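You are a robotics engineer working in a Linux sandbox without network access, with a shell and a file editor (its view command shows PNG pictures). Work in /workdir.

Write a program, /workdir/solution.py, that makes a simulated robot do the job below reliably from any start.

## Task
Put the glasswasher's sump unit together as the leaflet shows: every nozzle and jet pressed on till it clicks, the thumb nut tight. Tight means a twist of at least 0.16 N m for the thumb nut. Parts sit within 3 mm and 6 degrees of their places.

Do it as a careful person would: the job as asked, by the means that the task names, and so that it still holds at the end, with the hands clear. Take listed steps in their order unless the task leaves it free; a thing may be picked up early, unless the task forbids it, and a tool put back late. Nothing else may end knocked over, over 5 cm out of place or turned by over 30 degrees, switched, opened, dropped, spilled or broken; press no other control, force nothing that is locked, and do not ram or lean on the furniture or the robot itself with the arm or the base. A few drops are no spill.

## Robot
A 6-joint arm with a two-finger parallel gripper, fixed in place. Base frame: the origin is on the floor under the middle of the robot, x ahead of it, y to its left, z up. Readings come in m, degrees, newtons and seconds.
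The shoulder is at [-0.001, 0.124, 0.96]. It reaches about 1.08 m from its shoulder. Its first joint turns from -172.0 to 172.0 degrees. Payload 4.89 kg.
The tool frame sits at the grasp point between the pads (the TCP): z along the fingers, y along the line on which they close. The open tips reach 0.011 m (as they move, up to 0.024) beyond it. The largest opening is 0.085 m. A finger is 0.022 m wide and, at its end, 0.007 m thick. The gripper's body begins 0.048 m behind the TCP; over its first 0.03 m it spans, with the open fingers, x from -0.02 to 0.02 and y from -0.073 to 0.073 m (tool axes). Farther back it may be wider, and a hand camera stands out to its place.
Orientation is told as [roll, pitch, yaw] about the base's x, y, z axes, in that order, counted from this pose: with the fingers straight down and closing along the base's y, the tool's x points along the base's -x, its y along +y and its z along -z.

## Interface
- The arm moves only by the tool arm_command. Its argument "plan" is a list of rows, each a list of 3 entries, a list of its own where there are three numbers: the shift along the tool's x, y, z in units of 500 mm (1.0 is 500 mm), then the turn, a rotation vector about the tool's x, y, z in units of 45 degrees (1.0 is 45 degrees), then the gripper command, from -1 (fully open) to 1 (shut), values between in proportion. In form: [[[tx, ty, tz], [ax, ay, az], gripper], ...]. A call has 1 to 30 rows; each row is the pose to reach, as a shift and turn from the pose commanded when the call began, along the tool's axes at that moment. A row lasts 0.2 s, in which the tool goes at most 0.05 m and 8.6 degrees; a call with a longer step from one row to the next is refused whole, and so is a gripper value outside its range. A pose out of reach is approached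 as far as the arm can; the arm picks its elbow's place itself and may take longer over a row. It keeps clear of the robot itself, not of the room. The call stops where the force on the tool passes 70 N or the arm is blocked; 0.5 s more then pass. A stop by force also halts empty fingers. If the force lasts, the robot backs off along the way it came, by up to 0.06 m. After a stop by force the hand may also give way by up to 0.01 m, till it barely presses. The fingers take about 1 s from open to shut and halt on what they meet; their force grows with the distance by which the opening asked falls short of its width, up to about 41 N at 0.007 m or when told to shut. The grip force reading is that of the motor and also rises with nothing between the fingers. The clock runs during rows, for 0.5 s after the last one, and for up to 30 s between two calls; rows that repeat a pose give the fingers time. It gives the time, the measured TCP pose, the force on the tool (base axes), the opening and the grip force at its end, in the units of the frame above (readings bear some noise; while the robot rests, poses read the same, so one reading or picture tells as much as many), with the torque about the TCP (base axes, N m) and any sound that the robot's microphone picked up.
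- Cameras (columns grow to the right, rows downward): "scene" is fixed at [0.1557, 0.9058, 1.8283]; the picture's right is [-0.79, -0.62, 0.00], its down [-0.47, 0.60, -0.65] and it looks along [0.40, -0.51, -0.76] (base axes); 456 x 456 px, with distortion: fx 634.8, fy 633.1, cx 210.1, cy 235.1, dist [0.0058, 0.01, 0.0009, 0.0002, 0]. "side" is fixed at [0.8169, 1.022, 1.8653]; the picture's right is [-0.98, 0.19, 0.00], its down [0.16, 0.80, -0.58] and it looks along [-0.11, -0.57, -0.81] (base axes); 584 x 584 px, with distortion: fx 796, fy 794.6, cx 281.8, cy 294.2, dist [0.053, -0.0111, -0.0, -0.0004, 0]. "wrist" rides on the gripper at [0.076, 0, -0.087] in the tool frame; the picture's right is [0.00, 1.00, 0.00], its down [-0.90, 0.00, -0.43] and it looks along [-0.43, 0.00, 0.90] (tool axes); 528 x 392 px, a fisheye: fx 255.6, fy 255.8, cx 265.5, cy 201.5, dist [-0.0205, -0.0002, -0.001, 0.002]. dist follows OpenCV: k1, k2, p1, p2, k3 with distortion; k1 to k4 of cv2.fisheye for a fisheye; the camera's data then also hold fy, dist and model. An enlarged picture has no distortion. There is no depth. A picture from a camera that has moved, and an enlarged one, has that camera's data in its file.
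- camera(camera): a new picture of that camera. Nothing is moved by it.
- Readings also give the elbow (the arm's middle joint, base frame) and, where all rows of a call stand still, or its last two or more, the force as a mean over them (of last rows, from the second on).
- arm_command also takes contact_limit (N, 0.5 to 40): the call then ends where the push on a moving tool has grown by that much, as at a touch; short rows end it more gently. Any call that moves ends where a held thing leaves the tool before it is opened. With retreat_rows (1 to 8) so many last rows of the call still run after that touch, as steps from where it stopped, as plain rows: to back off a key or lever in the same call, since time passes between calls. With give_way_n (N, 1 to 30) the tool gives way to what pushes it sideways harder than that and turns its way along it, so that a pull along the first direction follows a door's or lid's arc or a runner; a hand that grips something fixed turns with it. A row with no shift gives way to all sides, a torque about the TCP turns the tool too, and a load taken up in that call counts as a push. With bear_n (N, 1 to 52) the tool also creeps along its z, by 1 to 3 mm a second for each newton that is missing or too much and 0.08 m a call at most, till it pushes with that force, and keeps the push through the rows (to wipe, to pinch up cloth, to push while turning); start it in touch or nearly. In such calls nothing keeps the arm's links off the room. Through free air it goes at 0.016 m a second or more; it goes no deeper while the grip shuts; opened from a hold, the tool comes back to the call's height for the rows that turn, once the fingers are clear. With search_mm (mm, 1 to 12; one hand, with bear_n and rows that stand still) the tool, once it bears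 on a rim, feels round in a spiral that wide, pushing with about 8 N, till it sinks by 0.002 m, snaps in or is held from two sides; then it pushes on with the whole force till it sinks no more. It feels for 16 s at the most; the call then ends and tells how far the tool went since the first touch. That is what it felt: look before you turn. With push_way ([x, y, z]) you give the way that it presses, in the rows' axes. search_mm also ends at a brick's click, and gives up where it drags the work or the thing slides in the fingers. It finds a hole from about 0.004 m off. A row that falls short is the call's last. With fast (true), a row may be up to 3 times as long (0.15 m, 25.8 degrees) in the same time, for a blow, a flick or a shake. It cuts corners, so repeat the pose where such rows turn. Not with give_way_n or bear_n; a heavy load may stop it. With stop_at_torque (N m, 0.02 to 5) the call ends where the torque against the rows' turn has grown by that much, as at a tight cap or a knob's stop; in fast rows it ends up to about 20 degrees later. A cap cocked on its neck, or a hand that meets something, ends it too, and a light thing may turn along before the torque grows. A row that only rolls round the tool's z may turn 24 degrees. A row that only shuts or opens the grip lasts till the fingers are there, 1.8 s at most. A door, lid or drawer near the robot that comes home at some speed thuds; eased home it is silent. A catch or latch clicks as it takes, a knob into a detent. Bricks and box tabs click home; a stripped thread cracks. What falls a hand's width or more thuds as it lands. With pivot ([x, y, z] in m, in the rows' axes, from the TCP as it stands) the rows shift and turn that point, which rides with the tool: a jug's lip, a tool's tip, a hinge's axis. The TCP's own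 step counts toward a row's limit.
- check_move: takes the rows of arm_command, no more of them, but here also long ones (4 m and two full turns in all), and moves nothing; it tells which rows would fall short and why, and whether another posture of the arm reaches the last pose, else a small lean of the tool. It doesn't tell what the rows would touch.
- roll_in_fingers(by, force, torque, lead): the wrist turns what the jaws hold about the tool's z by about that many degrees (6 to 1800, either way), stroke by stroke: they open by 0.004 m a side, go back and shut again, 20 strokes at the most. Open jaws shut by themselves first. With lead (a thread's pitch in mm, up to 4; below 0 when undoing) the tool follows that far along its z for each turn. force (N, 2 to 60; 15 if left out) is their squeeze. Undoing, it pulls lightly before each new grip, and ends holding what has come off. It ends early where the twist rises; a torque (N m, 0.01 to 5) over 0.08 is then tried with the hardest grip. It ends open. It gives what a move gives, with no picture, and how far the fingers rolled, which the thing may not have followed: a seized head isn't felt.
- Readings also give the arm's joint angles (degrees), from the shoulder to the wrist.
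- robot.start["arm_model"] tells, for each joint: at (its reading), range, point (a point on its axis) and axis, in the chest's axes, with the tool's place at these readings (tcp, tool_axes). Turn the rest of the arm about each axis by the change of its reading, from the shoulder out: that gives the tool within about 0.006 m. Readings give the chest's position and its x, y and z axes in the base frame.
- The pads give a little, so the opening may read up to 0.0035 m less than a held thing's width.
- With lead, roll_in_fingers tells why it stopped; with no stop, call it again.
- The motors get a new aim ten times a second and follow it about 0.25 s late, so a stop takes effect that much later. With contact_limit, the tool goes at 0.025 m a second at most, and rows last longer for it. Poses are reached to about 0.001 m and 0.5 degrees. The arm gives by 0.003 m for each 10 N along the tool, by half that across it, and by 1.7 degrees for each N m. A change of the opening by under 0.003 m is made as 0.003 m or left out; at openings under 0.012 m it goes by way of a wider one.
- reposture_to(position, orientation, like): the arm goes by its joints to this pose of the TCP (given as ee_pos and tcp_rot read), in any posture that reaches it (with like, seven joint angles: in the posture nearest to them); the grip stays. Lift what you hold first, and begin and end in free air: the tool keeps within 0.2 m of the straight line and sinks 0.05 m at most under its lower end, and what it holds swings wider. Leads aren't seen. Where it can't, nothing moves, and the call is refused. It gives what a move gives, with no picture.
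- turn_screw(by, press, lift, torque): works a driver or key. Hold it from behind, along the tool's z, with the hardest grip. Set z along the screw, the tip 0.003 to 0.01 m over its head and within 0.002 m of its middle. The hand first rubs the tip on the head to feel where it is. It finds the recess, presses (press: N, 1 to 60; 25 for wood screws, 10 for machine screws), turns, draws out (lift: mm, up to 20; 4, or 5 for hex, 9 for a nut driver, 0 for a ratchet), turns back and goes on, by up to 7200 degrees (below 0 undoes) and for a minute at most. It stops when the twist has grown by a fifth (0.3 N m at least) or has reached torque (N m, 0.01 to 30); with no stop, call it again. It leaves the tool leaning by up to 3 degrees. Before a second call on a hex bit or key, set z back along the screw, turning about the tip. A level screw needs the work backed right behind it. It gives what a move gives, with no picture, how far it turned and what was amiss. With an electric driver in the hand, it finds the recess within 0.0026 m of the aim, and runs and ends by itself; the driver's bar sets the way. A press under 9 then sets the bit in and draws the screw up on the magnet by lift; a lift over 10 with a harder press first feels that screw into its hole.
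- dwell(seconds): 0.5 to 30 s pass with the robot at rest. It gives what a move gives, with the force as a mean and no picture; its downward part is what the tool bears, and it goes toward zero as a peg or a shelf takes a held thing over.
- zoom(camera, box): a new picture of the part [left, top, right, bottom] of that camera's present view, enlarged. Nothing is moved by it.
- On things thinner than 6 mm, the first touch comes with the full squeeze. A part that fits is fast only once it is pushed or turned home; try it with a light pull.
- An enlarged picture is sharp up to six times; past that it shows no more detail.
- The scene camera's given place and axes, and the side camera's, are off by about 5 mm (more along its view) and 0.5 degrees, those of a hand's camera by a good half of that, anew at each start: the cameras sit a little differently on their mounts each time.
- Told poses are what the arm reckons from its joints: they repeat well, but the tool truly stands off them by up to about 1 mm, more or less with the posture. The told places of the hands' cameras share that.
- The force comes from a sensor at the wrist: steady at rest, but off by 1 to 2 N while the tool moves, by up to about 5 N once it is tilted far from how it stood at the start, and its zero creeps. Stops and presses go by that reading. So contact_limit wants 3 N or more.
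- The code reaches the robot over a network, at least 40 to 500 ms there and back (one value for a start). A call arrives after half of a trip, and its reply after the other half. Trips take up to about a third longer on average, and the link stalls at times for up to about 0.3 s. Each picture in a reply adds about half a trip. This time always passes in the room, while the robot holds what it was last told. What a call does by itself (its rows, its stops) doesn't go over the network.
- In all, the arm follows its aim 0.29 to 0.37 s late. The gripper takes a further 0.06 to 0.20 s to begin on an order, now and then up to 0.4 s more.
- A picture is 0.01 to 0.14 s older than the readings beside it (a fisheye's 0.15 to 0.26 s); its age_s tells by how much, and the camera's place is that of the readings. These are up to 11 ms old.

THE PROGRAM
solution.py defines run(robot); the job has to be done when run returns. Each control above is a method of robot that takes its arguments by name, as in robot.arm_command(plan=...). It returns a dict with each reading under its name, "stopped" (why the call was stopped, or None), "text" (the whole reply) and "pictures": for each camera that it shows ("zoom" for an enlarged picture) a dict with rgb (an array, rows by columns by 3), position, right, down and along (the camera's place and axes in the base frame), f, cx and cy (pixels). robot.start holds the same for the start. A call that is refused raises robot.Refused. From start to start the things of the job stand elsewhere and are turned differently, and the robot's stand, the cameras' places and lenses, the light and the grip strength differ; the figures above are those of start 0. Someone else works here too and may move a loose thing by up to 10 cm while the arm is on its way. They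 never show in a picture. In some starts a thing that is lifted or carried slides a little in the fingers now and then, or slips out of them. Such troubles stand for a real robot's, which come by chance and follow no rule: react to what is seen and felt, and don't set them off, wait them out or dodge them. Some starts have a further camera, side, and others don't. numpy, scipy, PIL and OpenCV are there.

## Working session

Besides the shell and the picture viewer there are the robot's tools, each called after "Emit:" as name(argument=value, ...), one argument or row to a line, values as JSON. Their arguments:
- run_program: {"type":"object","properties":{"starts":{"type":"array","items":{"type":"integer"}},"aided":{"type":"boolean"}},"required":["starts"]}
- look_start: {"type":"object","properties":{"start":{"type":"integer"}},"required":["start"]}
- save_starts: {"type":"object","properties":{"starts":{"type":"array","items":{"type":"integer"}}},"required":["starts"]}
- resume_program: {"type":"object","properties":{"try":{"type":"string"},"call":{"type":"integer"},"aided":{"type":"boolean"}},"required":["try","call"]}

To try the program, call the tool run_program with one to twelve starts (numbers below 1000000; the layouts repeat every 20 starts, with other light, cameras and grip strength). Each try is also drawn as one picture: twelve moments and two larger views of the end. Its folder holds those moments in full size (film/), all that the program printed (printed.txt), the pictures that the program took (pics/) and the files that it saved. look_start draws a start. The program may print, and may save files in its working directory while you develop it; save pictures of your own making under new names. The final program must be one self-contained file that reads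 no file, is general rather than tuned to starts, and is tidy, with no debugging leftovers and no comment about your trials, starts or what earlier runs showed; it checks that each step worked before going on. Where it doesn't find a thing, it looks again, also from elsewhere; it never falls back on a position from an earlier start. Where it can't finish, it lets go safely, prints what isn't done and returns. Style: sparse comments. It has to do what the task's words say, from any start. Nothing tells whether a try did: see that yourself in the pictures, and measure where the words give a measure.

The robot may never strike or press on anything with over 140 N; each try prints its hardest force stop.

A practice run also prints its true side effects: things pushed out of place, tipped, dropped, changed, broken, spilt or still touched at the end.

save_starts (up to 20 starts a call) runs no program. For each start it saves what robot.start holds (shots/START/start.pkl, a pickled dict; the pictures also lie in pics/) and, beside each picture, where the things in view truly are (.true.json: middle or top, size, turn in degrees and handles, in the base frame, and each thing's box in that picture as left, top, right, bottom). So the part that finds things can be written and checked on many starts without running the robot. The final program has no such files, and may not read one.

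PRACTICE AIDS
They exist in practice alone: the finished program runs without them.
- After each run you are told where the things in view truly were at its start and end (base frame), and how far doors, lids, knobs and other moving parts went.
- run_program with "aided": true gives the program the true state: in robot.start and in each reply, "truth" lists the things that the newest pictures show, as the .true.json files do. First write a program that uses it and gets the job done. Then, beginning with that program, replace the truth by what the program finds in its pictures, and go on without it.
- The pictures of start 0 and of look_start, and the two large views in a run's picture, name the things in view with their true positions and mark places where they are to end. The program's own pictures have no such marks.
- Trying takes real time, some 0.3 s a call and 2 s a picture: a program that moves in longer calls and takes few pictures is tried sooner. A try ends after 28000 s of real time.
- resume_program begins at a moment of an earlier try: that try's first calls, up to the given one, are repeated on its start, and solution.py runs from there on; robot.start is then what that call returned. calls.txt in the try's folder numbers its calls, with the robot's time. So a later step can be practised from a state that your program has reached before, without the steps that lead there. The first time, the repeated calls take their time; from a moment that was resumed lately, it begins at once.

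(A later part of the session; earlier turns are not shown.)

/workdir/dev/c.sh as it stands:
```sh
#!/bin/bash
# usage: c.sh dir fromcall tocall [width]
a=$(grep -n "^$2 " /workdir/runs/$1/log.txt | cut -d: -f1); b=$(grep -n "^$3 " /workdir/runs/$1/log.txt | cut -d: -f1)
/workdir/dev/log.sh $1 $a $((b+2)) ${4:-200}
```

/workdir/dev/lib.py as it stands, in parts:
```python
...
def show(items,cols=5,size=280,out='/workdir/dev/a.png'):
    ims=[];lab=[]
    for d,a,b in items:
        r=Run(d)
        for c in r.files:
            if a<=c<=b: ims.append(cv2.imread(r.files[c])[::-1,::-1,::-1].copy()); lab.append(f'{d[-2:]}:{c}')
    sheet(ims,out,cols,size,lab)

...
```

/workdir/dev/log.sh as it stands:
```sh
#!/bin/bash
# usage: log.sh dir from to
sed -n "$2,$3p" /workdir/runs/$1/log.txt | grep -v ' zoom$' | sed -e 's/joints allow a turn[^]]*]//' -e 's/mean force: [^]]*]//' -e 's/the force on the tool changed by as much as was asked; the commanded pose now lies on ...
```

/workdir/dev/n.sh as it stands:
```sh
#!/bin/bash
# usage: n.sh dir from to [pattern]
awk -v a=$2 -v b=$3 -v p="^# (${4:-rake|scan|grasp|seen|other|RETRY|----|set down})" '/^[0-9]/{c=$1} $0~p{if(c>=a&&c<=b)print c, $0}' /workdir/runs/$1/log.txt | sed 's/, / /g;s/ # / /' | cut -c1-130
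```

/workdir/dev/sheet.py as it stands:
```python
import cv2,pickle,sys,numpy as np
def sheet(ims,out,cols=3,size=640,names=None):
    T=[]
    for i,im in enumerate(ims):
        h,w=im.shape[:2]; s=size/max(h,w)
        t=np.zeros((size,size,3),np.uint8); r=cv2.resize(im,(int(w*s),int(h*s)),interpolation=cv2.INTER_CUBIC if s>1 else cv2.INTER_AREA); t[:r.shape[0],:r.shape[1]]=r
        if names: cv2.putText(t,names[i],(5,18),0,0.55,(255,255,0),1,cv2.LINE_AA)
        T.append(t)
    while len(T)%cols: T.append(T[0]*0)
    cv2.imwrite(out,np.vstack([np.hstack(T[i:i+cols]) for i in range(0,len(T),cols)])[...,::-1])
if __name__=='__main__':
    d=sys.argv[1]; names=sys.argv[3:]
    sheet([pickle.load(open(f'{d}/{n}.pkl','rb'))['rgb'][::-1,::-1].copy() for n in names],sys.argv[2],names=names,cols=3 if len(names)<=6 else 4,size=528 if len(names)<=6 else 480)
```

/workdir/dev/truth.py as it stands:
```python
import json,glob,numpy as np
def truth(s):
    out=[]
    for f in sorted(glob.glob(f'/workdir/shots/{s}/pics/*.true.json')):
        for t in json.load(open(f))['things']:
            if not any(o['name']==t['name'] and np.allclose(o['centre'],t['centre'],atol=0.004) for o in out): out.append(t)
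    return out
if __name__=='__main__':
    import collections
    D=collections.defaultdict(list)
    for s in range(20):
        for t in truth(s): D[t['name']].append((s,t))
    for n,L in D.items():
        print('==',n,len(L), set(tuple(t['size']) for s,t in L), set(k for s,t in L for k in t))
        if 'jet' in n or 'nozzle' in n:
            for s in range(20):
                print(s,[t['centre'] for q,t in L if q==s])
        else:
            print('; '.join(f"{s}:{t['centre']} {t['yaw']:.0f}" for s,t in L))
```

```bash
cd /workdir && dev/n.sh 056_start99 150 500 "RETRY|----|seat|swing|plate|inspect|clicked|room" | head -90
```

```text
150 inspect wash nozzle q=0.69 at=[562.0 -293.8 822.5] d=[1.8 3.9 4.0] r=[1.7 -1.2 0.0]
150 ---- wash nozzle
163 ---- wash nozzle
173 room 16.8
175 seat q=0.84 at=[602.9 -255.6 800.6] d=[-0.3 0.2 0.0] r=[0.0 -0.0 0.0]
188 clicked 0 0.6
195 inspect wash nozzle q=0.74 at=[644.2 -212.9 824.5] d=[-1.6 0.8 5.9] r=[-0.5 -0.2 -0.0]
206 clicked 1 0.0
210 inspect wash nozzle q=0.69 at=[640.8 -213.0 822.6] d=[-3.9 -0.5 4.0] r=[-0.3 2.0 -0.0]
210 ---- wash nozzle
223 ---- wash nozzle
233 room 17.5
235 seat q=0.85 at=[600.6 -254.6 800.6] d=[-2.5 1.2 0.0] r=[-0.0 0.0 0.0]
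249 clicked 0 -2.5
256 inspect wash nozzle q=0.43 at=[521.6 -335.5 822.5] d=[-0.2 1.6 4.0] r=[0.3 -0.2 0.0]
258 inspect wash nozzle q=0.34 at=[520.0 -335.4 822.5] d=[-1.8 1.6 4.0] r=[-0.2 -0.2 0.0]
260 inspect wash nozzle q=0.42 at=[518.6 -341.2 822.5] d=[-3.2 -4.1 4.0] r=[-1.3 -0.2 0.0]
260 ---- wash nozzle
296 RETRY the wash nozzle isn't where it was
297 ---- wash nozzle
334 RETRY the wash nozzle isn't where it was
335 ---- wash nozzle
348 plate q=0.00 at=[601.7 -253.0 719.5] d=[-1.5 2.8 0.0] r=[-0.0 0.0 1.9]
348 swing q=0.79 at=[602.5 -255.4 800.5] d=[0.8 -2.3 -0.0] r=[0.0 -0.0 -2.4]
361 ---- wash nozzle
373 room 18.1
375 seat q=0.31 at=[603.6 -260.5 800.5] d=[1.8 -7.5 0.0] r=[0.0 0.0 -0.0]
375 RETRY the seat of the wash nozzle isn't where it was
378 plate q=0.00 at=[603.0 -256.2 719.5] d=[1.3 -3.2 0.0] r=[0.0 0.0 -2.2]
378 swing q=0.73 at=[602.6 -255.7 800.5] d=[-0.4 0.5 0.0] r=[-0.0 -0.0 2.3]
378 room 18.1
380 seat q=0.31 at=[603.2 -260.4 800.5] d=[0.2 -4.2 0.0] r=[0.0 0.0 -0.0]
380 RETRY the seat of the wash nozzle isn't where it was
383 plate q=0.00 at=[602.9 -256.3 719.5] d=[-0.1 -0.1 0.0] r=[0.0 0.0 0.0]
383 swing q=0.78 at=[602.5 -255.8 800.5] d=[-0.5 0.4 -0.0] r=[0.0 -0.0 -0.0]
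389 ---- wash nozzle
399 room 17.4
401 seat q=0.31 at=[603.4 -260.3 800.5] d=[0.4 -4.1 0.0] r=[0.0 0.0 0.0]
401 RETRY the seat of the wash nozzle isn't where it was
404 plate q=0.00 at=[603.2 -256.3 719.5] d=[0.2 -0.1 0.0] r=[0.0 0.0 -0.1]
404 swing q=0.77 at=[602.7 -255.7 800.5] d=[-0.3 0.5 -0.0] r=[0.0 -0.0 -0.0]
404 room 17.4
406 seat q=0.31 at=[603.1 -260.4 800.5] d=[0.1 -4.2 0.0] r=[0.0 0.0 0.0]
406 RETRY the seat of the wash nozzle isn't where it was
409 plate q=0.00 at=[603.2 -256.4 719.5] d=[0.2 -0.2 0.0] r=[0.0 0.0 -0.0]
409 swing q=0.77 at=[602.8 -255.8 800.5] d=[-0.2 0.4 -0.0] r=[0.0 -0.0 0.0]
415 ---- wash nozzle
425 room 17.6
427 seat q=0.31 at=[603.1 -260.1 800.5] d=[0.1 -3.9 0.0] r=[0.0 -0.0 0.0]
427 RETRY the seat of the wash nozzle isn't where it was
430 plate q=0.00 at=[603.0 -256.0 719.5] d=[-0.0 0.2 0.0] r=[0.0 0.0 -0.0]
430 swing q=0.80 at=[602.6 -255.1 800.5] d=[-0.4 1.1 -0.0] r=[0.0 -0.0 -0.2]
430 room 17.6
432 seat q=0.31 at=[603.8 -260.2 800.5] d=[0.8 -4.0 -0.0] r=[0.0 0.0 -0.0]
432 RETRY the seat of the wash nozzle isn't where it was
435 plate q=0.00 at=[603.1 -256.0 719.5] d=[0.1 0.2 0.0] r=[0.0 0.0 -0.1]
435 swing q=0.75 at=[602.8 -255.4 800.5] d=[-0.2 0.8 -0.0] r=[0.0 -0.0 0.2]
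441 ---- wash nozzle
451 room 17.7
453 seat q=0.31 at=[603.1 -260.4 800.5] d=[0.1 -4.2 0.0] r=[0.0 0.0 0.0]
453 RETRY the seat of the wash nozzle isn't where it was
456 plate q=0.00 at=[603.6 -257.3 719.5] d=[0.6 -1.1 0.0] r=[0.0 0.0 -0.0]
456 swing q=0.78 at=[603.2 -256.7 800.5] d=[0.2 -0.5 0.0] r=[-0.0 -0.0 0.0]
456 room 17.7
458 seat q=0.31 at=[603.3 -260.2 800.5] d=[0.3 -4.0 -0.0] r=[0.0 0.0 -0.0]
458 RETRY the seat of the wash nozzle isn't where it was
461 plate q=0.00 at=[603.0 -256.4 719.5] d=[-0.0 -0.2 0.0] r=[0.0 0.0 -0.0]
461 swing q=0.79 at=[602.5 -255.9 800.5] d=[-0.5 0.3 0.0] r=[-0.0 -0.0 -0.1]
467 ---- wash nozzle
477 room 17.8
479 seat q=0.31 at=[603.2 -260.1 800.5] d=[0.2 -4.0 -0.0] r=[0.0 0.0 0.0]
479 RETRY the seat of the wash nozzle isn't where it was
482 plate q=0.00 at=[602.7 -256.1 719.5] d=[-0.3 0.1 0.0] r=[0.0 0.0 -0.0]
482 swing q=0.73 at=[602.3 -255.6 800.5] d=[-0.7 0.6 0.0] r=[0.0 -0.0 0.1]
482 room 17.8
484 seat q=0.31 at=[603.1 -259.8 800.5] d=[0.1 -3.6 -0.0] r=[0.0 0.0 0.0]
484 RETRY the seat of the wash nozzle isn't where it was
487 plate q=0.00 at=[602.9 -256.1 719.5] d=[-0.1 0.1 0.0] r=[0.0 0.0 -0.0]
487 swing q=0.78 at=[602.6 -255.2 800.5] d=[-0.4 1.0 -0.0] r=[0.0 -0.0 -0.3]
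```

```bash
cd /workdir && dev/c.sh 056_start99 233 262 200; ls runs/056_start99/pics | sed -n '1,400p' | tr '\n' ' ' | cut -c1-1500; cat dev/lib.py
```

```text
233 mv 3 t=385 [387.8 -400.4 791.9] [-0.1 0.2 -70.2] F [0.0 0.2 -0.9] M [-0.04 0.0 -0.01] w=19.7 | 
# room 17.5
234 mv 12 t=388 [489.5 -375.5 894.1] [-0.2 -0.3 -133.6] F [-0.5 0.8 0.0] M [-0.11 -0.08 0.01] w=19.7 | 
# seat q=0.85 at=[600.6 -254.6 800.6] d=[-2.5 1.2 0.0] r=[-0.0 0.0 0.0]
236 mv 6 t=390 [521.2 -337.4 870.9] [-0.4 -0.3 -133.6] F [-0.2 0.7 0.2] M [-0.09 -0.05 0.0] w=19.7 | 
# held q=0.71 at=[0.2 -0.1 26.3] d=[0.2 -0.1 0.2] r=[0.2 -0.1 -0.0]
# still q=0.68 at=[0.3 -0.1 26.1] d=[0.3 -0.1 -0.0] r=[0.1 -0.1 0.0]
238 mv 3 t=392 [520.4 -339.3 857.0] [0.2 3.9 -133.6] F [0.6 0.8 0.1] M [-0.11 0.07 0.01] w=19.7 | 
239 mv 3 t=394 [519.3 -338.5 857.8] [0.0 4.4 -133.6] F [0.6 0.2 -0.1] M [-0.03 0.07 0.01] w=19.7 | 
240 mv 3 t=395 [520.2 -339.0 857.5] [-0.3 3.7 -133.6] F [0.2 0.3 0.0] M [-0.04 0.01 0.0] w=19.7 | 
# settle 2 0.2
241 mv 12 lim=4 t=398 [520.2 -338.9 844.5] [0.0 4.4 -133.6] F [0.3 0.6 3.7] M [-0.02 0.03 0.0] w=19.7 | 
# left -0.0
242 mv 2 t=399 [520.3 -339.1 841.4] [0.3 4.5 -133.6] F [1.8 1.9 13.9] M [-0.01 -0.04 0.01] w=19.7 | 
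243 mv 1 t=400 [520.0 -339.1 840.8] [0.4 4.8 -133.5] F [4.5 4.6 17.7] M [0.07 -0.08 0.01] w=19.7 | 
244 mv 1 t=401 [519.0 -339.4 838.9] [0.5 4.7 -133.6] F [2.9 2.5 20.3] M [0.12 -0.1 0.02] w=19.7 | 
245 mv 1 t=402 [519.1 -339.6 837.4] [0.5 4.6 -133.5] F [2.3 2.2 24.9] M [0.12 -0.05 0.04] w=19.7 | 
246 mv 1 t=403 [518.7 -339.8 836.4] [0.7 4.6 -133.5] F [3.7 3.9 28.3] M [-0.05 -0.07 0.03] w=19.7 | 
247 mv 1 t=404 [518.7 -340.0 833.7] [0.7 4.5 -133.5] F [1.0 2.2 29.3] M [-0.07 -0.04 0.06] w=19.7 | 
248 mv 1 t=405 [518.8 -339.8 831.1] [0.6 4.7 -133.6] F [3.1 2.0 29.2] M [0.06 -0.03 -0.04] w=19.7 | 
249 mv 2 t=406 [519.1 -339.9 833.7] [0.2 4.1 -133.5] F [-1.5 -0.2 7.3] M [-0.2 0.08 0.04] w=19.7 | 
# clicked 0 -2.5
250 mv 5 t=408 [520.9 -337.6 842.6] [-0.2 -0.5 -134.1] F [-2.4 -2.0 -1.4] M [-0.17 0.01 -0.04] w=19.7 | 
# held q=0.60 at=[2.5 0.2 21.5] d=[2.6 0.1 -4.6] r=[0.2 12.1 0.0]
# still q=0.28 at=[-1.4 -0.0 26.1] d=[-1.4 -0.0 0.0] r=[1.2 -0.3 -0.0]
# depth 5.7
252 mv 1 t=410 [520.8 -337.6 842.7] [-0.2 -0.5 -134.1] F [-0.3 0.5 -0.5] M [-0.07 -0.05 0.0] w=24.1 |  
253 mv 1 t=411 [520.8 -337.5 842.7] [-0.2 -0.5 -134.1] F [-0.6 0.6 -0.5] M [-0.08 -0.1 0.0] w=32.0 |  
254 mv 2 t=412 [521.0 -337.8 882.2] [-0.2 -0.5 -134.1] F [-0.2 0.6 -0.1] M [-0.09 -0.03 0.0] w=32.0 | 
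255 mv 7 t=414 [550.2 -274.0 940.4] [-0.1 0.0 -113.9] F [0.1 0.9 0.0] M [-0.13 0.01 0.01] w=85.3 | 
# inspect wash nozzle q=0.43 at=[521.6 -335.5 822.5] d=[-0.2 1.6 4.0] r=[0.3 -0.2 0.0]
257 mv 7 t=416 [503.3 -270.4 940.3] [0.3 0.0 -73.8] F [0.3 0.1 -0.2] M [-0.02 0.03 0.0] w=85.3 | 
# inspect wash nozzle q=0.34 at=[520.0 -335.4 822.5] d=[-1.8 1.6 4.0] r=[-0.2 -0.2 0.0]
259 mv 17 t=421 [473.4 -386.1 940.2] [0.2 0.1 46.3] F [0.2 0.9 -0.1] M [-0.13 0.03 0.0] w=85.3 | 
# inspect wash nozzle q=0.42 at=[518.6 -341.2 822.5] d=[-3.2 -4.1 4.0] r=[-1.3 -0.2 0.0]
# ---- wash nozzle
261 mv 15 t=425 [574.6 -391.3 991.7] [-0.1 0.2 -45.7] F [0.2 0.7 -0.4] M [-0.11 0.02 0.0] w=85.3 | 
# scan wash nozzle 1.20 q=0.37 at=[519.1 -341.4 757.5] d=[-3.1 -4.8 8.0] r=[-0.0 176.6 8.7]
000_scene.json 000_scene.png 000_side.json 000_side.png 000_wrist.json 000_wrist.png 002_zoom.json 002_zoom.png 005_zoom.json 005_zoom.png 007_zoom.json 007_zoom.png 009_zoom.json 009_zoom.png 012_zoom.json 012_zoom.png 014_zoom.json 014_zoom.png 016_zoom.json 016_zoom.png 019_zoom.json 019_zoom.png 021_zoom.json 021_zoom.png 024_zoom.json 024_zoom.png 026_zoom.json 026_zoom.png 029_zoom.json 029_zoom.png 030_zoom.json 030_zoom.png 032_zoom.json 032_zoom.png 033_zoom.json 033_zoom.png 036_zoom.json 036_zoom.png 037_zoom.json 037_zoom.png 040_zoom.json 040_zoom.png 047_zoom.json 047_zoom.png 050_zoom.json 050_zoom.png 059_zoom.json 059_zoom.png 061_zoom.json 061_zoom.png 071_zoom.json 071_zoom.png 073_zoom.json 073_zoom.png 082_zoom.json 082_zoom.png 084_zoom.json 084_zoom.png 094_zoom.json 094_zoom.png 096_zoom.json 096_zoom.png 105_zoom.json 105_zoom.png 108_zoom.json 108_zoom.png 115_zoom.json 115_zoom.png 117_zoom.json 117_zoom.png 125_zoom.json 125_zoom.png 128_zoom.json 128_zoom.png 135_zoom.json 135_zoom.png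 137_zoom.json 137_zoom.png 146_zoom.json 146_zoom.png 149_zoom.json 149_zoom.png 157_zoom.json 157_zoom.png 159_zoom.json 159_zoom.png 180_zoom.json 180_zoom.png 182_zoom.json 182_zoom.png 196_zoom.json 196_zoom.png 197_zoom.json 197_zoom.png 200_zoom.json 200_zoom.png 207_zoom.json 207_zoom.png 210_zoom.json 210_zoom.png 224_zoom.json 224_zoom.png 229_zoom.json 229_zoom.png 245_zoom.json 245_zoom.png 247_zoom.json 247_zoom.png 262_zoom.json 262_zoom.png 263_zoom.js
import sys,pickle,glob,json,os; sys.path.insert(0,'/workdir/dev')
exec(''.join(open(f).read() for f in sorted(glob.glob('/workdir/src/*.py'))))
from truth import truth
from sheet import sheet
np.set_printoptions(suppress=True,linewidth=200,precision=4)
def pic(f):
    f=f.rsplit('.',1)[0]; d=json.load(open(f+'.json')); d={k:(np.array(v) if isinstance(v,list) else v) for k,v in d.items()}
    d['rgb']=cv2.imread(f+'.png')[...,::-1].copy(); return d
def draw(view,items,scale=1):
    im=cv2.resize(view.rgb,None,fx=scale,fy=scale,interpolation=cv2.INTER_CUBIC)
    for shape,pose in items:
        for p in outline(view,shape,pose)[1]: cv2.circle(im,tuple(np.round((p*scale+(scale-1)/2)*16).astype(int)),14,(255,0,255),-1,cv2.LINE_AA,4)
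    return im
SURVEYS=(0,21,22,23,25,27,28,33,34,35,37,39)
def survey(s):
    d=pickle.load(open(f'/workdir/runs/007_start{s}/survey.pkl','rb'))
    return [View(t,d['mount']) for t in d['tiles']],Pose(*d['place']),Pose(*d['plate'])
NOTES=[]
def note(*a): NOTES.append(a)
class R: pass
def offline_job(s):
    tiles,place,plate=survey(s); r=R(); r.start=pickle.load(open(f'/workdir/shots/{s%20}/start.pkl','rb')); job=Job(r); job.place=place
    job.room=Room(tiles,place,plate,find_trays(tiles,place)); f=f'/tmp/loose{s}.pkl'
    if not os.path.exists(f):
        L=strongest([p for i,v in enumerate(tiles) for p in spot(v,job.room,place.point([(-0.07,0.17)[i%2],(i//2-1)*0.35,0.0]),0.28)],lambda p:p.pose.at)
        pickle.dump([(KINDS.index(p.kind),p.pose.at,p.pose.axes) for p in L],open(f,'wb'))
    job.loose=[Part(KINDS[k],Pose(a,x)) for k,a,x in pickle.load(open(f,'rb'))]
    return job
import re
class Run:
    def __init__(s,d):
        s.d=d; s.L=open(f'/workdir/runs/{d}/log.txt').read().splitlines()
        calls=[int(l.split()[0]) for l in s.L if re.match(r'\d+ (zoom|camera)$',l)]
        s.files=dict(zip(calls,[f for f in sorted(glob.glob(f'/workdir/runs/{d}/pics/*.png'),key=lambda f:int(f.split('/')[-1].split('_')[0])) if not f.split('/')[-1].startswith('000')]))
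        m=[l for l in s.L if l.startswith('# mount')]
        s.mount=np.array(eval(re.search(r'\[.*\]',m[0])[0])) if m else np.zeros(6)
    def view(s,c): return View(pic(s.files[c]),s.mount)
    def hand(s,c):
        best=None
        for l in s.L:
            if l[0]!='#' and int(l.split()[0])<=c and ' F [' in l: best=l
        v=re.findall(r'\[[^]]*\]',best[best.index(' t='):])
        return Pose(np.array(eval(v[0]))/1000,Rotation.from_euler('xyz',eval(v[1]),degrees=True).as_matrix()@hand_axes(0))
    def notes(s,tag,step=None):
        cur=None;c=0
        for l in s.L:
            if l.startswith('# ----'): cur=l[7:]
            elif l[0]!='#': c=int(l.split()[0])
            elif l.startswith('# '+tag) and step in (None,cur):
                v=[np.array(eval(x)) for x in re.findall(r'\[[^]]*\]',l)]
                yield c,cur,v,l

def show(items,cols=5,size=280,out='/workdir/dev/a.png'):
    ims=[];lab=[]
    for d,a,b in items:
        r=Run(d)
        for c in r.files:
            if a<=c<=b: ims.append(cv2.imread(r.files[c])[::-1,::-1,::-1].copy()); lab.append(f'{d[-2:]}:{c}')
    sheet(ims,out,cols,size,lab)

def job_from_run(d):
    r=Run(d); s=int(d.split('start')[1]); rb=R(); rb.start=pickle.load(open(f'/workdir/shots/{s%20}/start.pkl','rb')); job=Job(rb)
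    f=f'/tmp/job_{d}.pkl'; cs=sorted(r.files)
    c0=next(r.notes('misfit'))[0]; tiles=[r.view(c) for c in [c for c in cs if c>c0][:6]]
    if not os.path.exists(f):
        place=find_workplace([View(pic(f'/workdir/runs/{d}/pics/000_{c}.png')) for c in('scene','wrist')])
        plate=find_plate(View(pic(r.files[cs[0]])))
        _,plate,_=solve_mount([View(pic(r.files[c])) for c in cs[1:] if c<=c0],plate); place.at[2]=plate.at[2]
        place0=Pose(place.at.copy(),place.axes); trays=find_trays(tiles,place); place.at=(trays[0].pose.at+trays[1].pose.at)/2; room=Room(tiles,place,plate,trays)
        L=strongest([p for i,v in enumerate(tiles) for p in spot(v,room,place0.point([(-0.07,0.17)[i%2],(i//2-1)*0.35,0.0]),0.28)],lambda p:p.pose.at)
        pickle.dump(((place.at,place.axes),(plate.at,plate.axes),[(KINDS.index(p.kind),p.pose.at,p.pose.axes) for p in L]),open(f,'wb'))
    place,plate,L=pickle.load(open(f,'rb')); job.place=Pose(*place); job.room=Room(tiles,job.place,Pose(*plate),find_trays(tiles,job.place))
    job.loose=[Part(KINDS[k],Pose(a,x)) for k,a,x in L]; job.tiles=tiles
    return r,job
def wide_views(r,a,b):
    out=[]; prev=None
    for l in r.L:
        if l[0]=='#': continue
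        c=int(l.split()[0])
        if a<=c<=b and c in r.files and prev not in r.files:
            v=r.view(c)
            if v.rgb.shape[0]/2/v.focal[0]>0.33: out.append((c,v))
        prev=c
    return out
```

```bash
cd /workdir/dev && python3 - <<'E'
from lib import *
show([('056_start99',210,210),('056_start99',251,260),('056_start99',375,375)],cols=3,size=400)
E
```

```text
(no output)
```

View /workdir/dev/a.png

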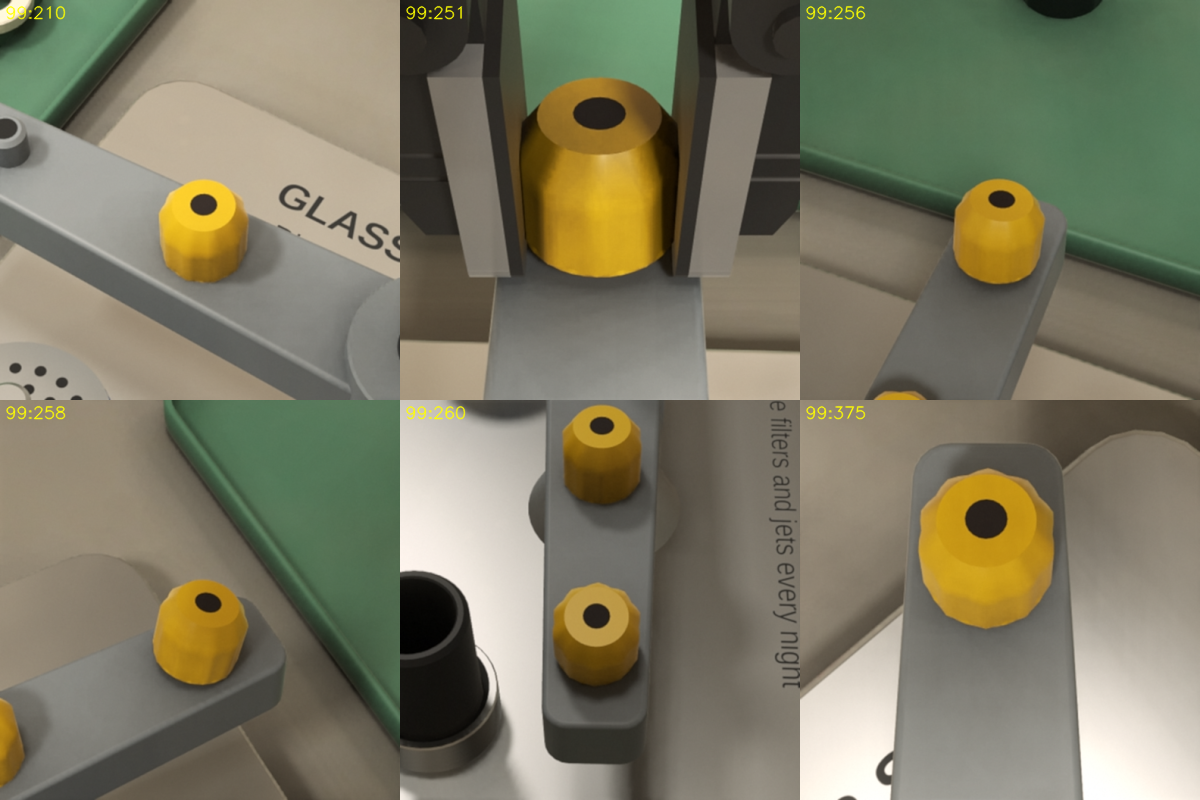

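```bash
cd /workdir && cat src/a_base.py src/c_view.py src/d_fit.py
```

```text
"""Assembles the glasswasher's sump unit in the order of its leaflet."""
from contextlib import suppress
from copy import copy
from dataclasses import dataclass
from functools import cached_property
from itertools import combinations, product

import cv2
import numpy as np
from scipy import ndimage
from scipy.optimize import least_squares
from scipy.spatial.transform import Rotation

MM = 1e-3
UP = np.array([0.0, 0.0, 1.0])


class Failed(Exception):
    """A step that can't be finished."""


class Retry(Exception):
    """A step that has to begin again with a new look."""


class Upset(Retry):
    """Things may have been knocked about."""


class Slipped(Upset):
    """The held part is gone."""


def unit(v):
    return v / np.maximum(np.linalg.norm(v, axis=-1, keepdims=True), 1e-12)


def turn(vector):
    return Rotation.from_rotvec(vector).as_matrix()


def level(yaw):
    return turn(UP * np.radians(yaw))


def heading(v):
    return np.degrees(np.arctan2(v[1], v[0]))


def wrap(angle, period=360):
    return (angle + period / 2) % period - period / 2


def off_line(point, origin, way):
    return float(np.linalg.norm(np.cross(point - origin, unit(way))))


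def apart(a, b):
    return float(np.hypot(a[0] - b[0], a[1] - b[1]))


def angle(a, b):
    return float(np.degrees(np.arccos(np.clip(unit(a) @ unit(b), -1, 1))))


def tilt(axes):
    return angle(axes[:, 2], UP)


def hand_axes(yaw, lean=0.0):
    """Fingers down, camera behind them as seen along yaw; lean tips the wrist to the camera's side."""
    return level(yaw) @ turn([0, -np.radians(lean), 0]) @ np.diag([-1.0, 1.0, -1.0])


class View:
    """A picture with its camera; mount corrects the told place and axes of the hand camera."""

    def __init__(self, picture, mount=np.zeros(6)):
        self.picture = picture
        self.rgb = np.ascontiguousarray(picture["rgb"])
        self.smooth = cv2.GaussianBlur(self.rgb.astype(np.float32), (0, 0), 1.0)
        self.focal = np.array([picture["f"], picture.get("fy", picture["f"])])
        self.middle = np.array([picture["cx"], picture["cy"]])
        self.told = Rotation.from_matrix([picture[k] for k in ("right", "down", "along")]).as_matrix()
        self.remount(mount)

    @cached_property
    def edges(self):
        field = edge_field(self.smooth)
        return cv2.GaussianBlur(field, (0, 0), 0.8) - 0.7 * cv2.GaussianBlur(field, (0, 0), 5)

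    def remount(self, mount):
        self.axes = turn(mount[3:]) @ self.told
        self.eye = np.asarray(self.picture["position"]) + mount[:3] @ self.told

    def project(self, points):
        v = (points - self.eye) @ self.axes.T
        k = self.picture.get("dist")
        if self.picture.get("model") == "fisheye":
            t = np.arctan2(np.linalg.norm(v[..., :2], axis=-1), v[..., 2])[..., None]
            xy = unit(v[..., :2]) * t * np.polyval([*k[::-1], 1], t * t)
        else:
            xy = v[..., :2] / np.maximum(v[..., 2:], 1e-3)
            if k is not None:
                xy = xy * np.polyval([k[1], k[0], 1], np.minimum((xy * xy).sum(-1, keepdims=True), 1))
        return self.middle + self.focal * xy

    def ray(self, pixel):
        return np.append((pixel - self.middle) / self.focal, 1) @ self.axes

    def at_height(self, ray, z):
        return self.eye + ray * (z - self.eye[2]) / ray[2]

    def shows(self, pixels, margin=2):
        return ((pixels >= margin) & (pixels < np.array(self.rgb.shape[1::-1]) - 1 - margin)).all(-1)

    def colours(self, points):
        return sample(self.smooth, self.project(points))


def sample(image, pixels):
    where = np.asarray(pixels, np.float32)
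    values = cv2.remap(image, where if where.ndim == 3 else where[None], None, cv2.INTER_LINEAR,
                       borderMode=cv2.BORDER_REPLICATE)
    return values if where.ndim == 3 else values[0]


def grid(centre, axes, half_x, half_y, step):
    x, y = np.meshgrid(np.arange(-half_x, half_x, step), np.arange(-half_y, half_y, step), indexing="ij")
    return centre + x[..., None] * axes[:, 0] + y[..., None] * axes[:, 1]


def hsv(rgb):
    """Hue in degrees, saturation from 0 to 1, and brightness."""
    rgb = np.asarray(rgb, np.float32)
    return np.moveaxis(cv2.cvtColor(rgb.reshape(-1, 1, 3), cv2.COLOR_RGB2HSV).reshape(rgb.shape), -1, 0)


def is_green(rgb):
    hue, saturation, value = hsv(rgb)
    return (hue > 95) & (hue < 175) & (saturation > 0.2) & (value > 25)


def outline(view, shape, pose, margin=2):
    """The shape's visible edges: their points in the room, their pixels and their normals in the picture."""
    parts = [lathe.edges((view.eye - pose.at) @ pose.axes) for lathe in shape]
    points = pose.point(np.vstack([p for p, _ in parts]))
    pixels = view.project(points)
    along = unit(view.project(points + 1e-5 * np.vstack([t for _, t in parts]) @ pose.axes.T) - pixels)
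    shown = view.shows(pixels, margin)
    return points[shown], pixels[shown], np.c_[along[:, 1], -along[:, 0]][shown]


def edge_field(image):
    """The direction of the edge at each pixel, as a doubled angle, weighted from 0 to 1 by its contrast."""
    image = np.log(image + 15)
    gx, gy = (cv2.Sobel(image, cv2.CV_32F, *order) / 8 for order in ((1, 0), (0, 1)))
    field = np.dstack([(gx * gx - gy * gy).sum(2), 2 * (gx * gy).sum(2)])
    size = np.sqrt(np.linalg.norm(field, axis=2, keepdims=True)) + 1e-6
    return field / (size * (size + 0.04))


def matches(view, shape, pose, search):
    """How well the outline matches the picture for each shift, in pixels, up to about search."""
    points, pixels, normals = outline(view, shape, pose)
    if len(points) < 20:
        return np.zeros((1, 1), np.float32), pose.at
    middle = points.mean(0)
    span = int(np.clip(search * view.focal[0] / ((middle - view.eye) @ view.axes[2]), 2, 160))
    field = np.pad(view.edges, ((span, span + 1), (span, span + 1), (0, 0)))
    score = np.zeros((2 * span + 1, 2 * span + 1), np.float32)
    for (u, v), (nx, ny) in zip(np.round(pixels).astype(int), normals):
        score += field[v:v + 2 * span + 1, u:u + 2 * span + 1] @ np.float32([nx * nx - ny * ny, 2 * nx * ny])
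    return score / len(points), middle


def agreement(view, shape, pose):
    """A stricter measure of a fit's quality, which heeds the directions of the edges."""
    return 2 * matches(view, shape, pose, 0)[0].max()


def slide(view, shape, pose, search):
    """The pose at the same height, within search, whose outline best matches the picture."""
    score, middle = matches(view, shape, pose, search)
    shift = np.array(np.unravel_index(score.argmax(), score.shape))[::-1] - len(score) // 2
    at = pose.at + view.at_height(view.ray(view.project(middle) + shift), middle[2]) - middle
    return Pose(at, pose.axes, score.max())


def nearest_edges(view, pixels, normals, reach):
    """How far along each normal the picture has an edge, and how clear it is, from 0 to 1."""
    steps = np.arange(-reach - 1, reach + 1.1, 0.5)
    line = pixels[:, None] + steps[:, None] * normals[:, None]
    sideways = (normals[:, ::-1] * [1, -1])[:, None]
    profile = np.mean([sample(view.smooth, line + s * sideways) for s in (-1.5, 0, 1.5)], 0)
    slope = np.linalg.norm(profile[:, 2:] - profile[:, :-2], axis=2)
    before, here, after, steps = slope[:, :-2], slope[:, 1:-1], slope[:, 2:], steps[2:-2]
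    peaks = here * (here >= before) * (here > after)
    nearest = np.arange(len(pixels)), np.argmax(np.sqrt(peaks) * np.exp(-0.5 * (steps / reach) ** 2), 1)
    fine = (before - after)[nearest] / np.minimum((before - 2 * here + after)[nearest], -1e-6)
    return steps[nearest[1]] + 0.25 * np.clip(fine, -1, 1), np.clip((peaks[nearest] - 1.5) / 3, 0, 1)


def fit(view, shape, pose, search=0.006, rise=0.0, sway=0.0, spin=0.0):
    """Refines a pose on a picture's edges; rise (m), sway and spin (degrees) say how unsure the rest of it is."""
    if search:
        pose = slide(view, shape, pose, search)
    doubt = np.maximum([0.01, 0.01, rise, *np.radians([sway, sway, spin])], 1e-7)
    moved = np.zeros(6)
    for reach in (5, 4, 3, 2, 2, 2):
        points, pixels, normals = outline(view, shape, pose, reach + 2)
        if len(points) < 20:
            return Pose(pose.at, pose.axes)
        offsets, clear = nearest_edges(view, pixels, normals, reach)
        pivot = pose.point(UP * ((points.mean(0) - pose.at) @ pose.axes[:, 2]))
        nudges = [*np.eye(3), *(np.cross(axis, points - pivot) for axis in np.eye(3))]
        slopes = np.stack([((view.project(points + 1e-6 * n) - pixels) * normals).sum(1) for n in nudges], 1) * 1e6
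        step = np.zeros(6)
        for _ in range(5):
            weights = 0.2 * clear / (1 + ((offsets - slopes @ step) / (0.3 * reach)) ** 2) ** 2
            step = np.linalg.solve(slopes.T * weights @ slopes + np.diag(doubt ** -2),
                                   slopes.T * weights @ offsets - moved / doubt ** 2)
        moved += step
        pose = pose.turned(pivot, turn(step[3:]), step[:3])
        pose.quality = np.mean(clear * (np.abs(offsets - slopes @ step) < 1.2))
    return pose


def best(poses):
    return max(poses, key=lambda pose: pose.quality)


def good_fits(view, shape, guesses, search, **doubts):
    """Fits from the most promising of several guesses."""
    rough = sorted((slide(view, shape, guess, search) for guess in guesses), key=lambda pose: -pose.quality)
    return [fit(view, shape, pose, 0, **doubts) for pose in rough[:10]]


def best_fit(view, shape, guesses, search, **doubts):
    return best(good_fits(view, shape, guesses, search, **doubts))


def fit_bar(view, shape, pose, rise):
    """Fits an arm that may be tipped, turned, and up to rise higher or lower: first its hub, then its pegs."""
    tops = [lathe.origin + UP * lathe.profile[:, 1].max() for lathe in shape]
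    pitch, yaw = np.radians(np.mgrid[-16:16:0.7, -12:12:0.3].reshape(2, -1))
    turns = turn(np.c_[0 * yaw, pitch, yaw] @ pose.axes.T)
    found = []
    for _ in range(2):
        pose = best_fit(view, shape[:1], [pose.raised(z) for z in np.linspace(-rise, rise, 7)], 0.012 + rise / 2, sway=4)
        hub = pose.point(tops[0])
        shifts = np.arange(-rise, rise, 0.0007)[:, None] * (hub - view.eye) / (hub - view.eye)[2]
        score = 0
        for lathe, top in zip(shape[1:], pose.point(tops[1:])):
            peg_score, _ = matches(view, [lathe], pose, 0.04)
            pixels = view.project(hub + shifts[:, None] + turns @ (top - hub)) - view.project(top)
            score = score + sample(peg_score, pixels + len(peg_score) // 2)
        for k in np.argsort(-score.max(1))[:4]:
            found.append(fit(view, shape, pose.turned(hub, turns[score[k].argmax()], shifts[k]), 0, 0.003, 2, 2))
        pose = best(found)
    return pose


def dark_discs(view):
    """The middle and the radius, in pixels, of each dark round patch."""
    grey = view.smooth.max(2)
    dark = (grey < 0.38 * cv2.morphologyEx(grey, cv2.MORPH_CLOSE, np.ones((121, 121)))).astype(np.uint8)
    dark = cv2.morphologyEx(dark, cv2.MORPH_OPEN, cv2.getStructuringElement(cv2.MORPH_ELLIPSE, (11, 11)))
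    for contour in cv2.findContours(dark, cv2.RETR_EXTERNAL, cv2.CHAIN_APPROX_NONE)[0]:
        middle, radius = cv2.minEnclosingCircle(contour)
        if cv2.contourArea(contour) > 0.65 * np.pi * radius ** 2:
            yield np.array(middle), radius


def find_plate(view):
    """The plate, from the two drain holes whose distance gives its height."""
    plates = []
    discs = list(dark_discs(view))
    for large, large_radius in discs:
        for small, small_radius in discs:
            if 1.3 < large_radius / small_radius < 2.4 and 6 < apart(large, small) / large_radius < 11:
                a, b = (view.at_height(view.ray(pixel), view.eye[2] - 1) - view.eye for pixel in (large, small))
                axes = level(heading(a - b) - 90)
                hole = view.eye + a * apart(FILTER_SEAT, PIPE_SEAT) / apart(a, b)
                pose = fit(view, PLATE, Pose(hole - axes @ FILTER_SEAT - UP * SOCKET_FLOOR, axes), 0, 0.01, 0, 2)
                plates += [pose] * bool(pose.quality > 0.4)
    return best(plates) if plates else None


def solve_mount(views, plate):
    """The hand camera's error of place and axes, the plate, and the misfit, from views of the spindle."""
    mount, tip = np.zeros(6), plate.point(UP * SHAFT_END)
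    for search in (0.01, 0.002):
        sights = []
        for view in views:
            view.remount(mount)
            seen = fit(view, SPINDLE, Pose(tip - UP * SHAFT_END, plate.axes), search, rise=search / 5)
            if seen.quality > 0.35:
                sights.append((view, view.project(seen.point(UP * SHAFT_END))))
        if len(sights) < len(views) - 2:
            return mount, plate, np.inf

        def misfit(x):
            errors = [x[:3] / 0.003, x[3:6] / 0.006]
            for view, pixel in sights:
                view.remount(x[:6])
                errors.append(np.cross(unit(view.ray(pixel)), x[6:] - view.eye) / (0.15 * MM))
            return np.concatenate(errors)

        result = least_squares(misfit, np.r_[mount, tip], loss="soft_l1", f_scale=2, x_scale=MM)
        mount, tip = result.x[:6], result.x[6:]
    return mount, Pose(tip - UP * SHAFT_END, plate.axes), 0.15 * MM * np.sqrt(np.mean(result.fun[6:] ** 2))
```

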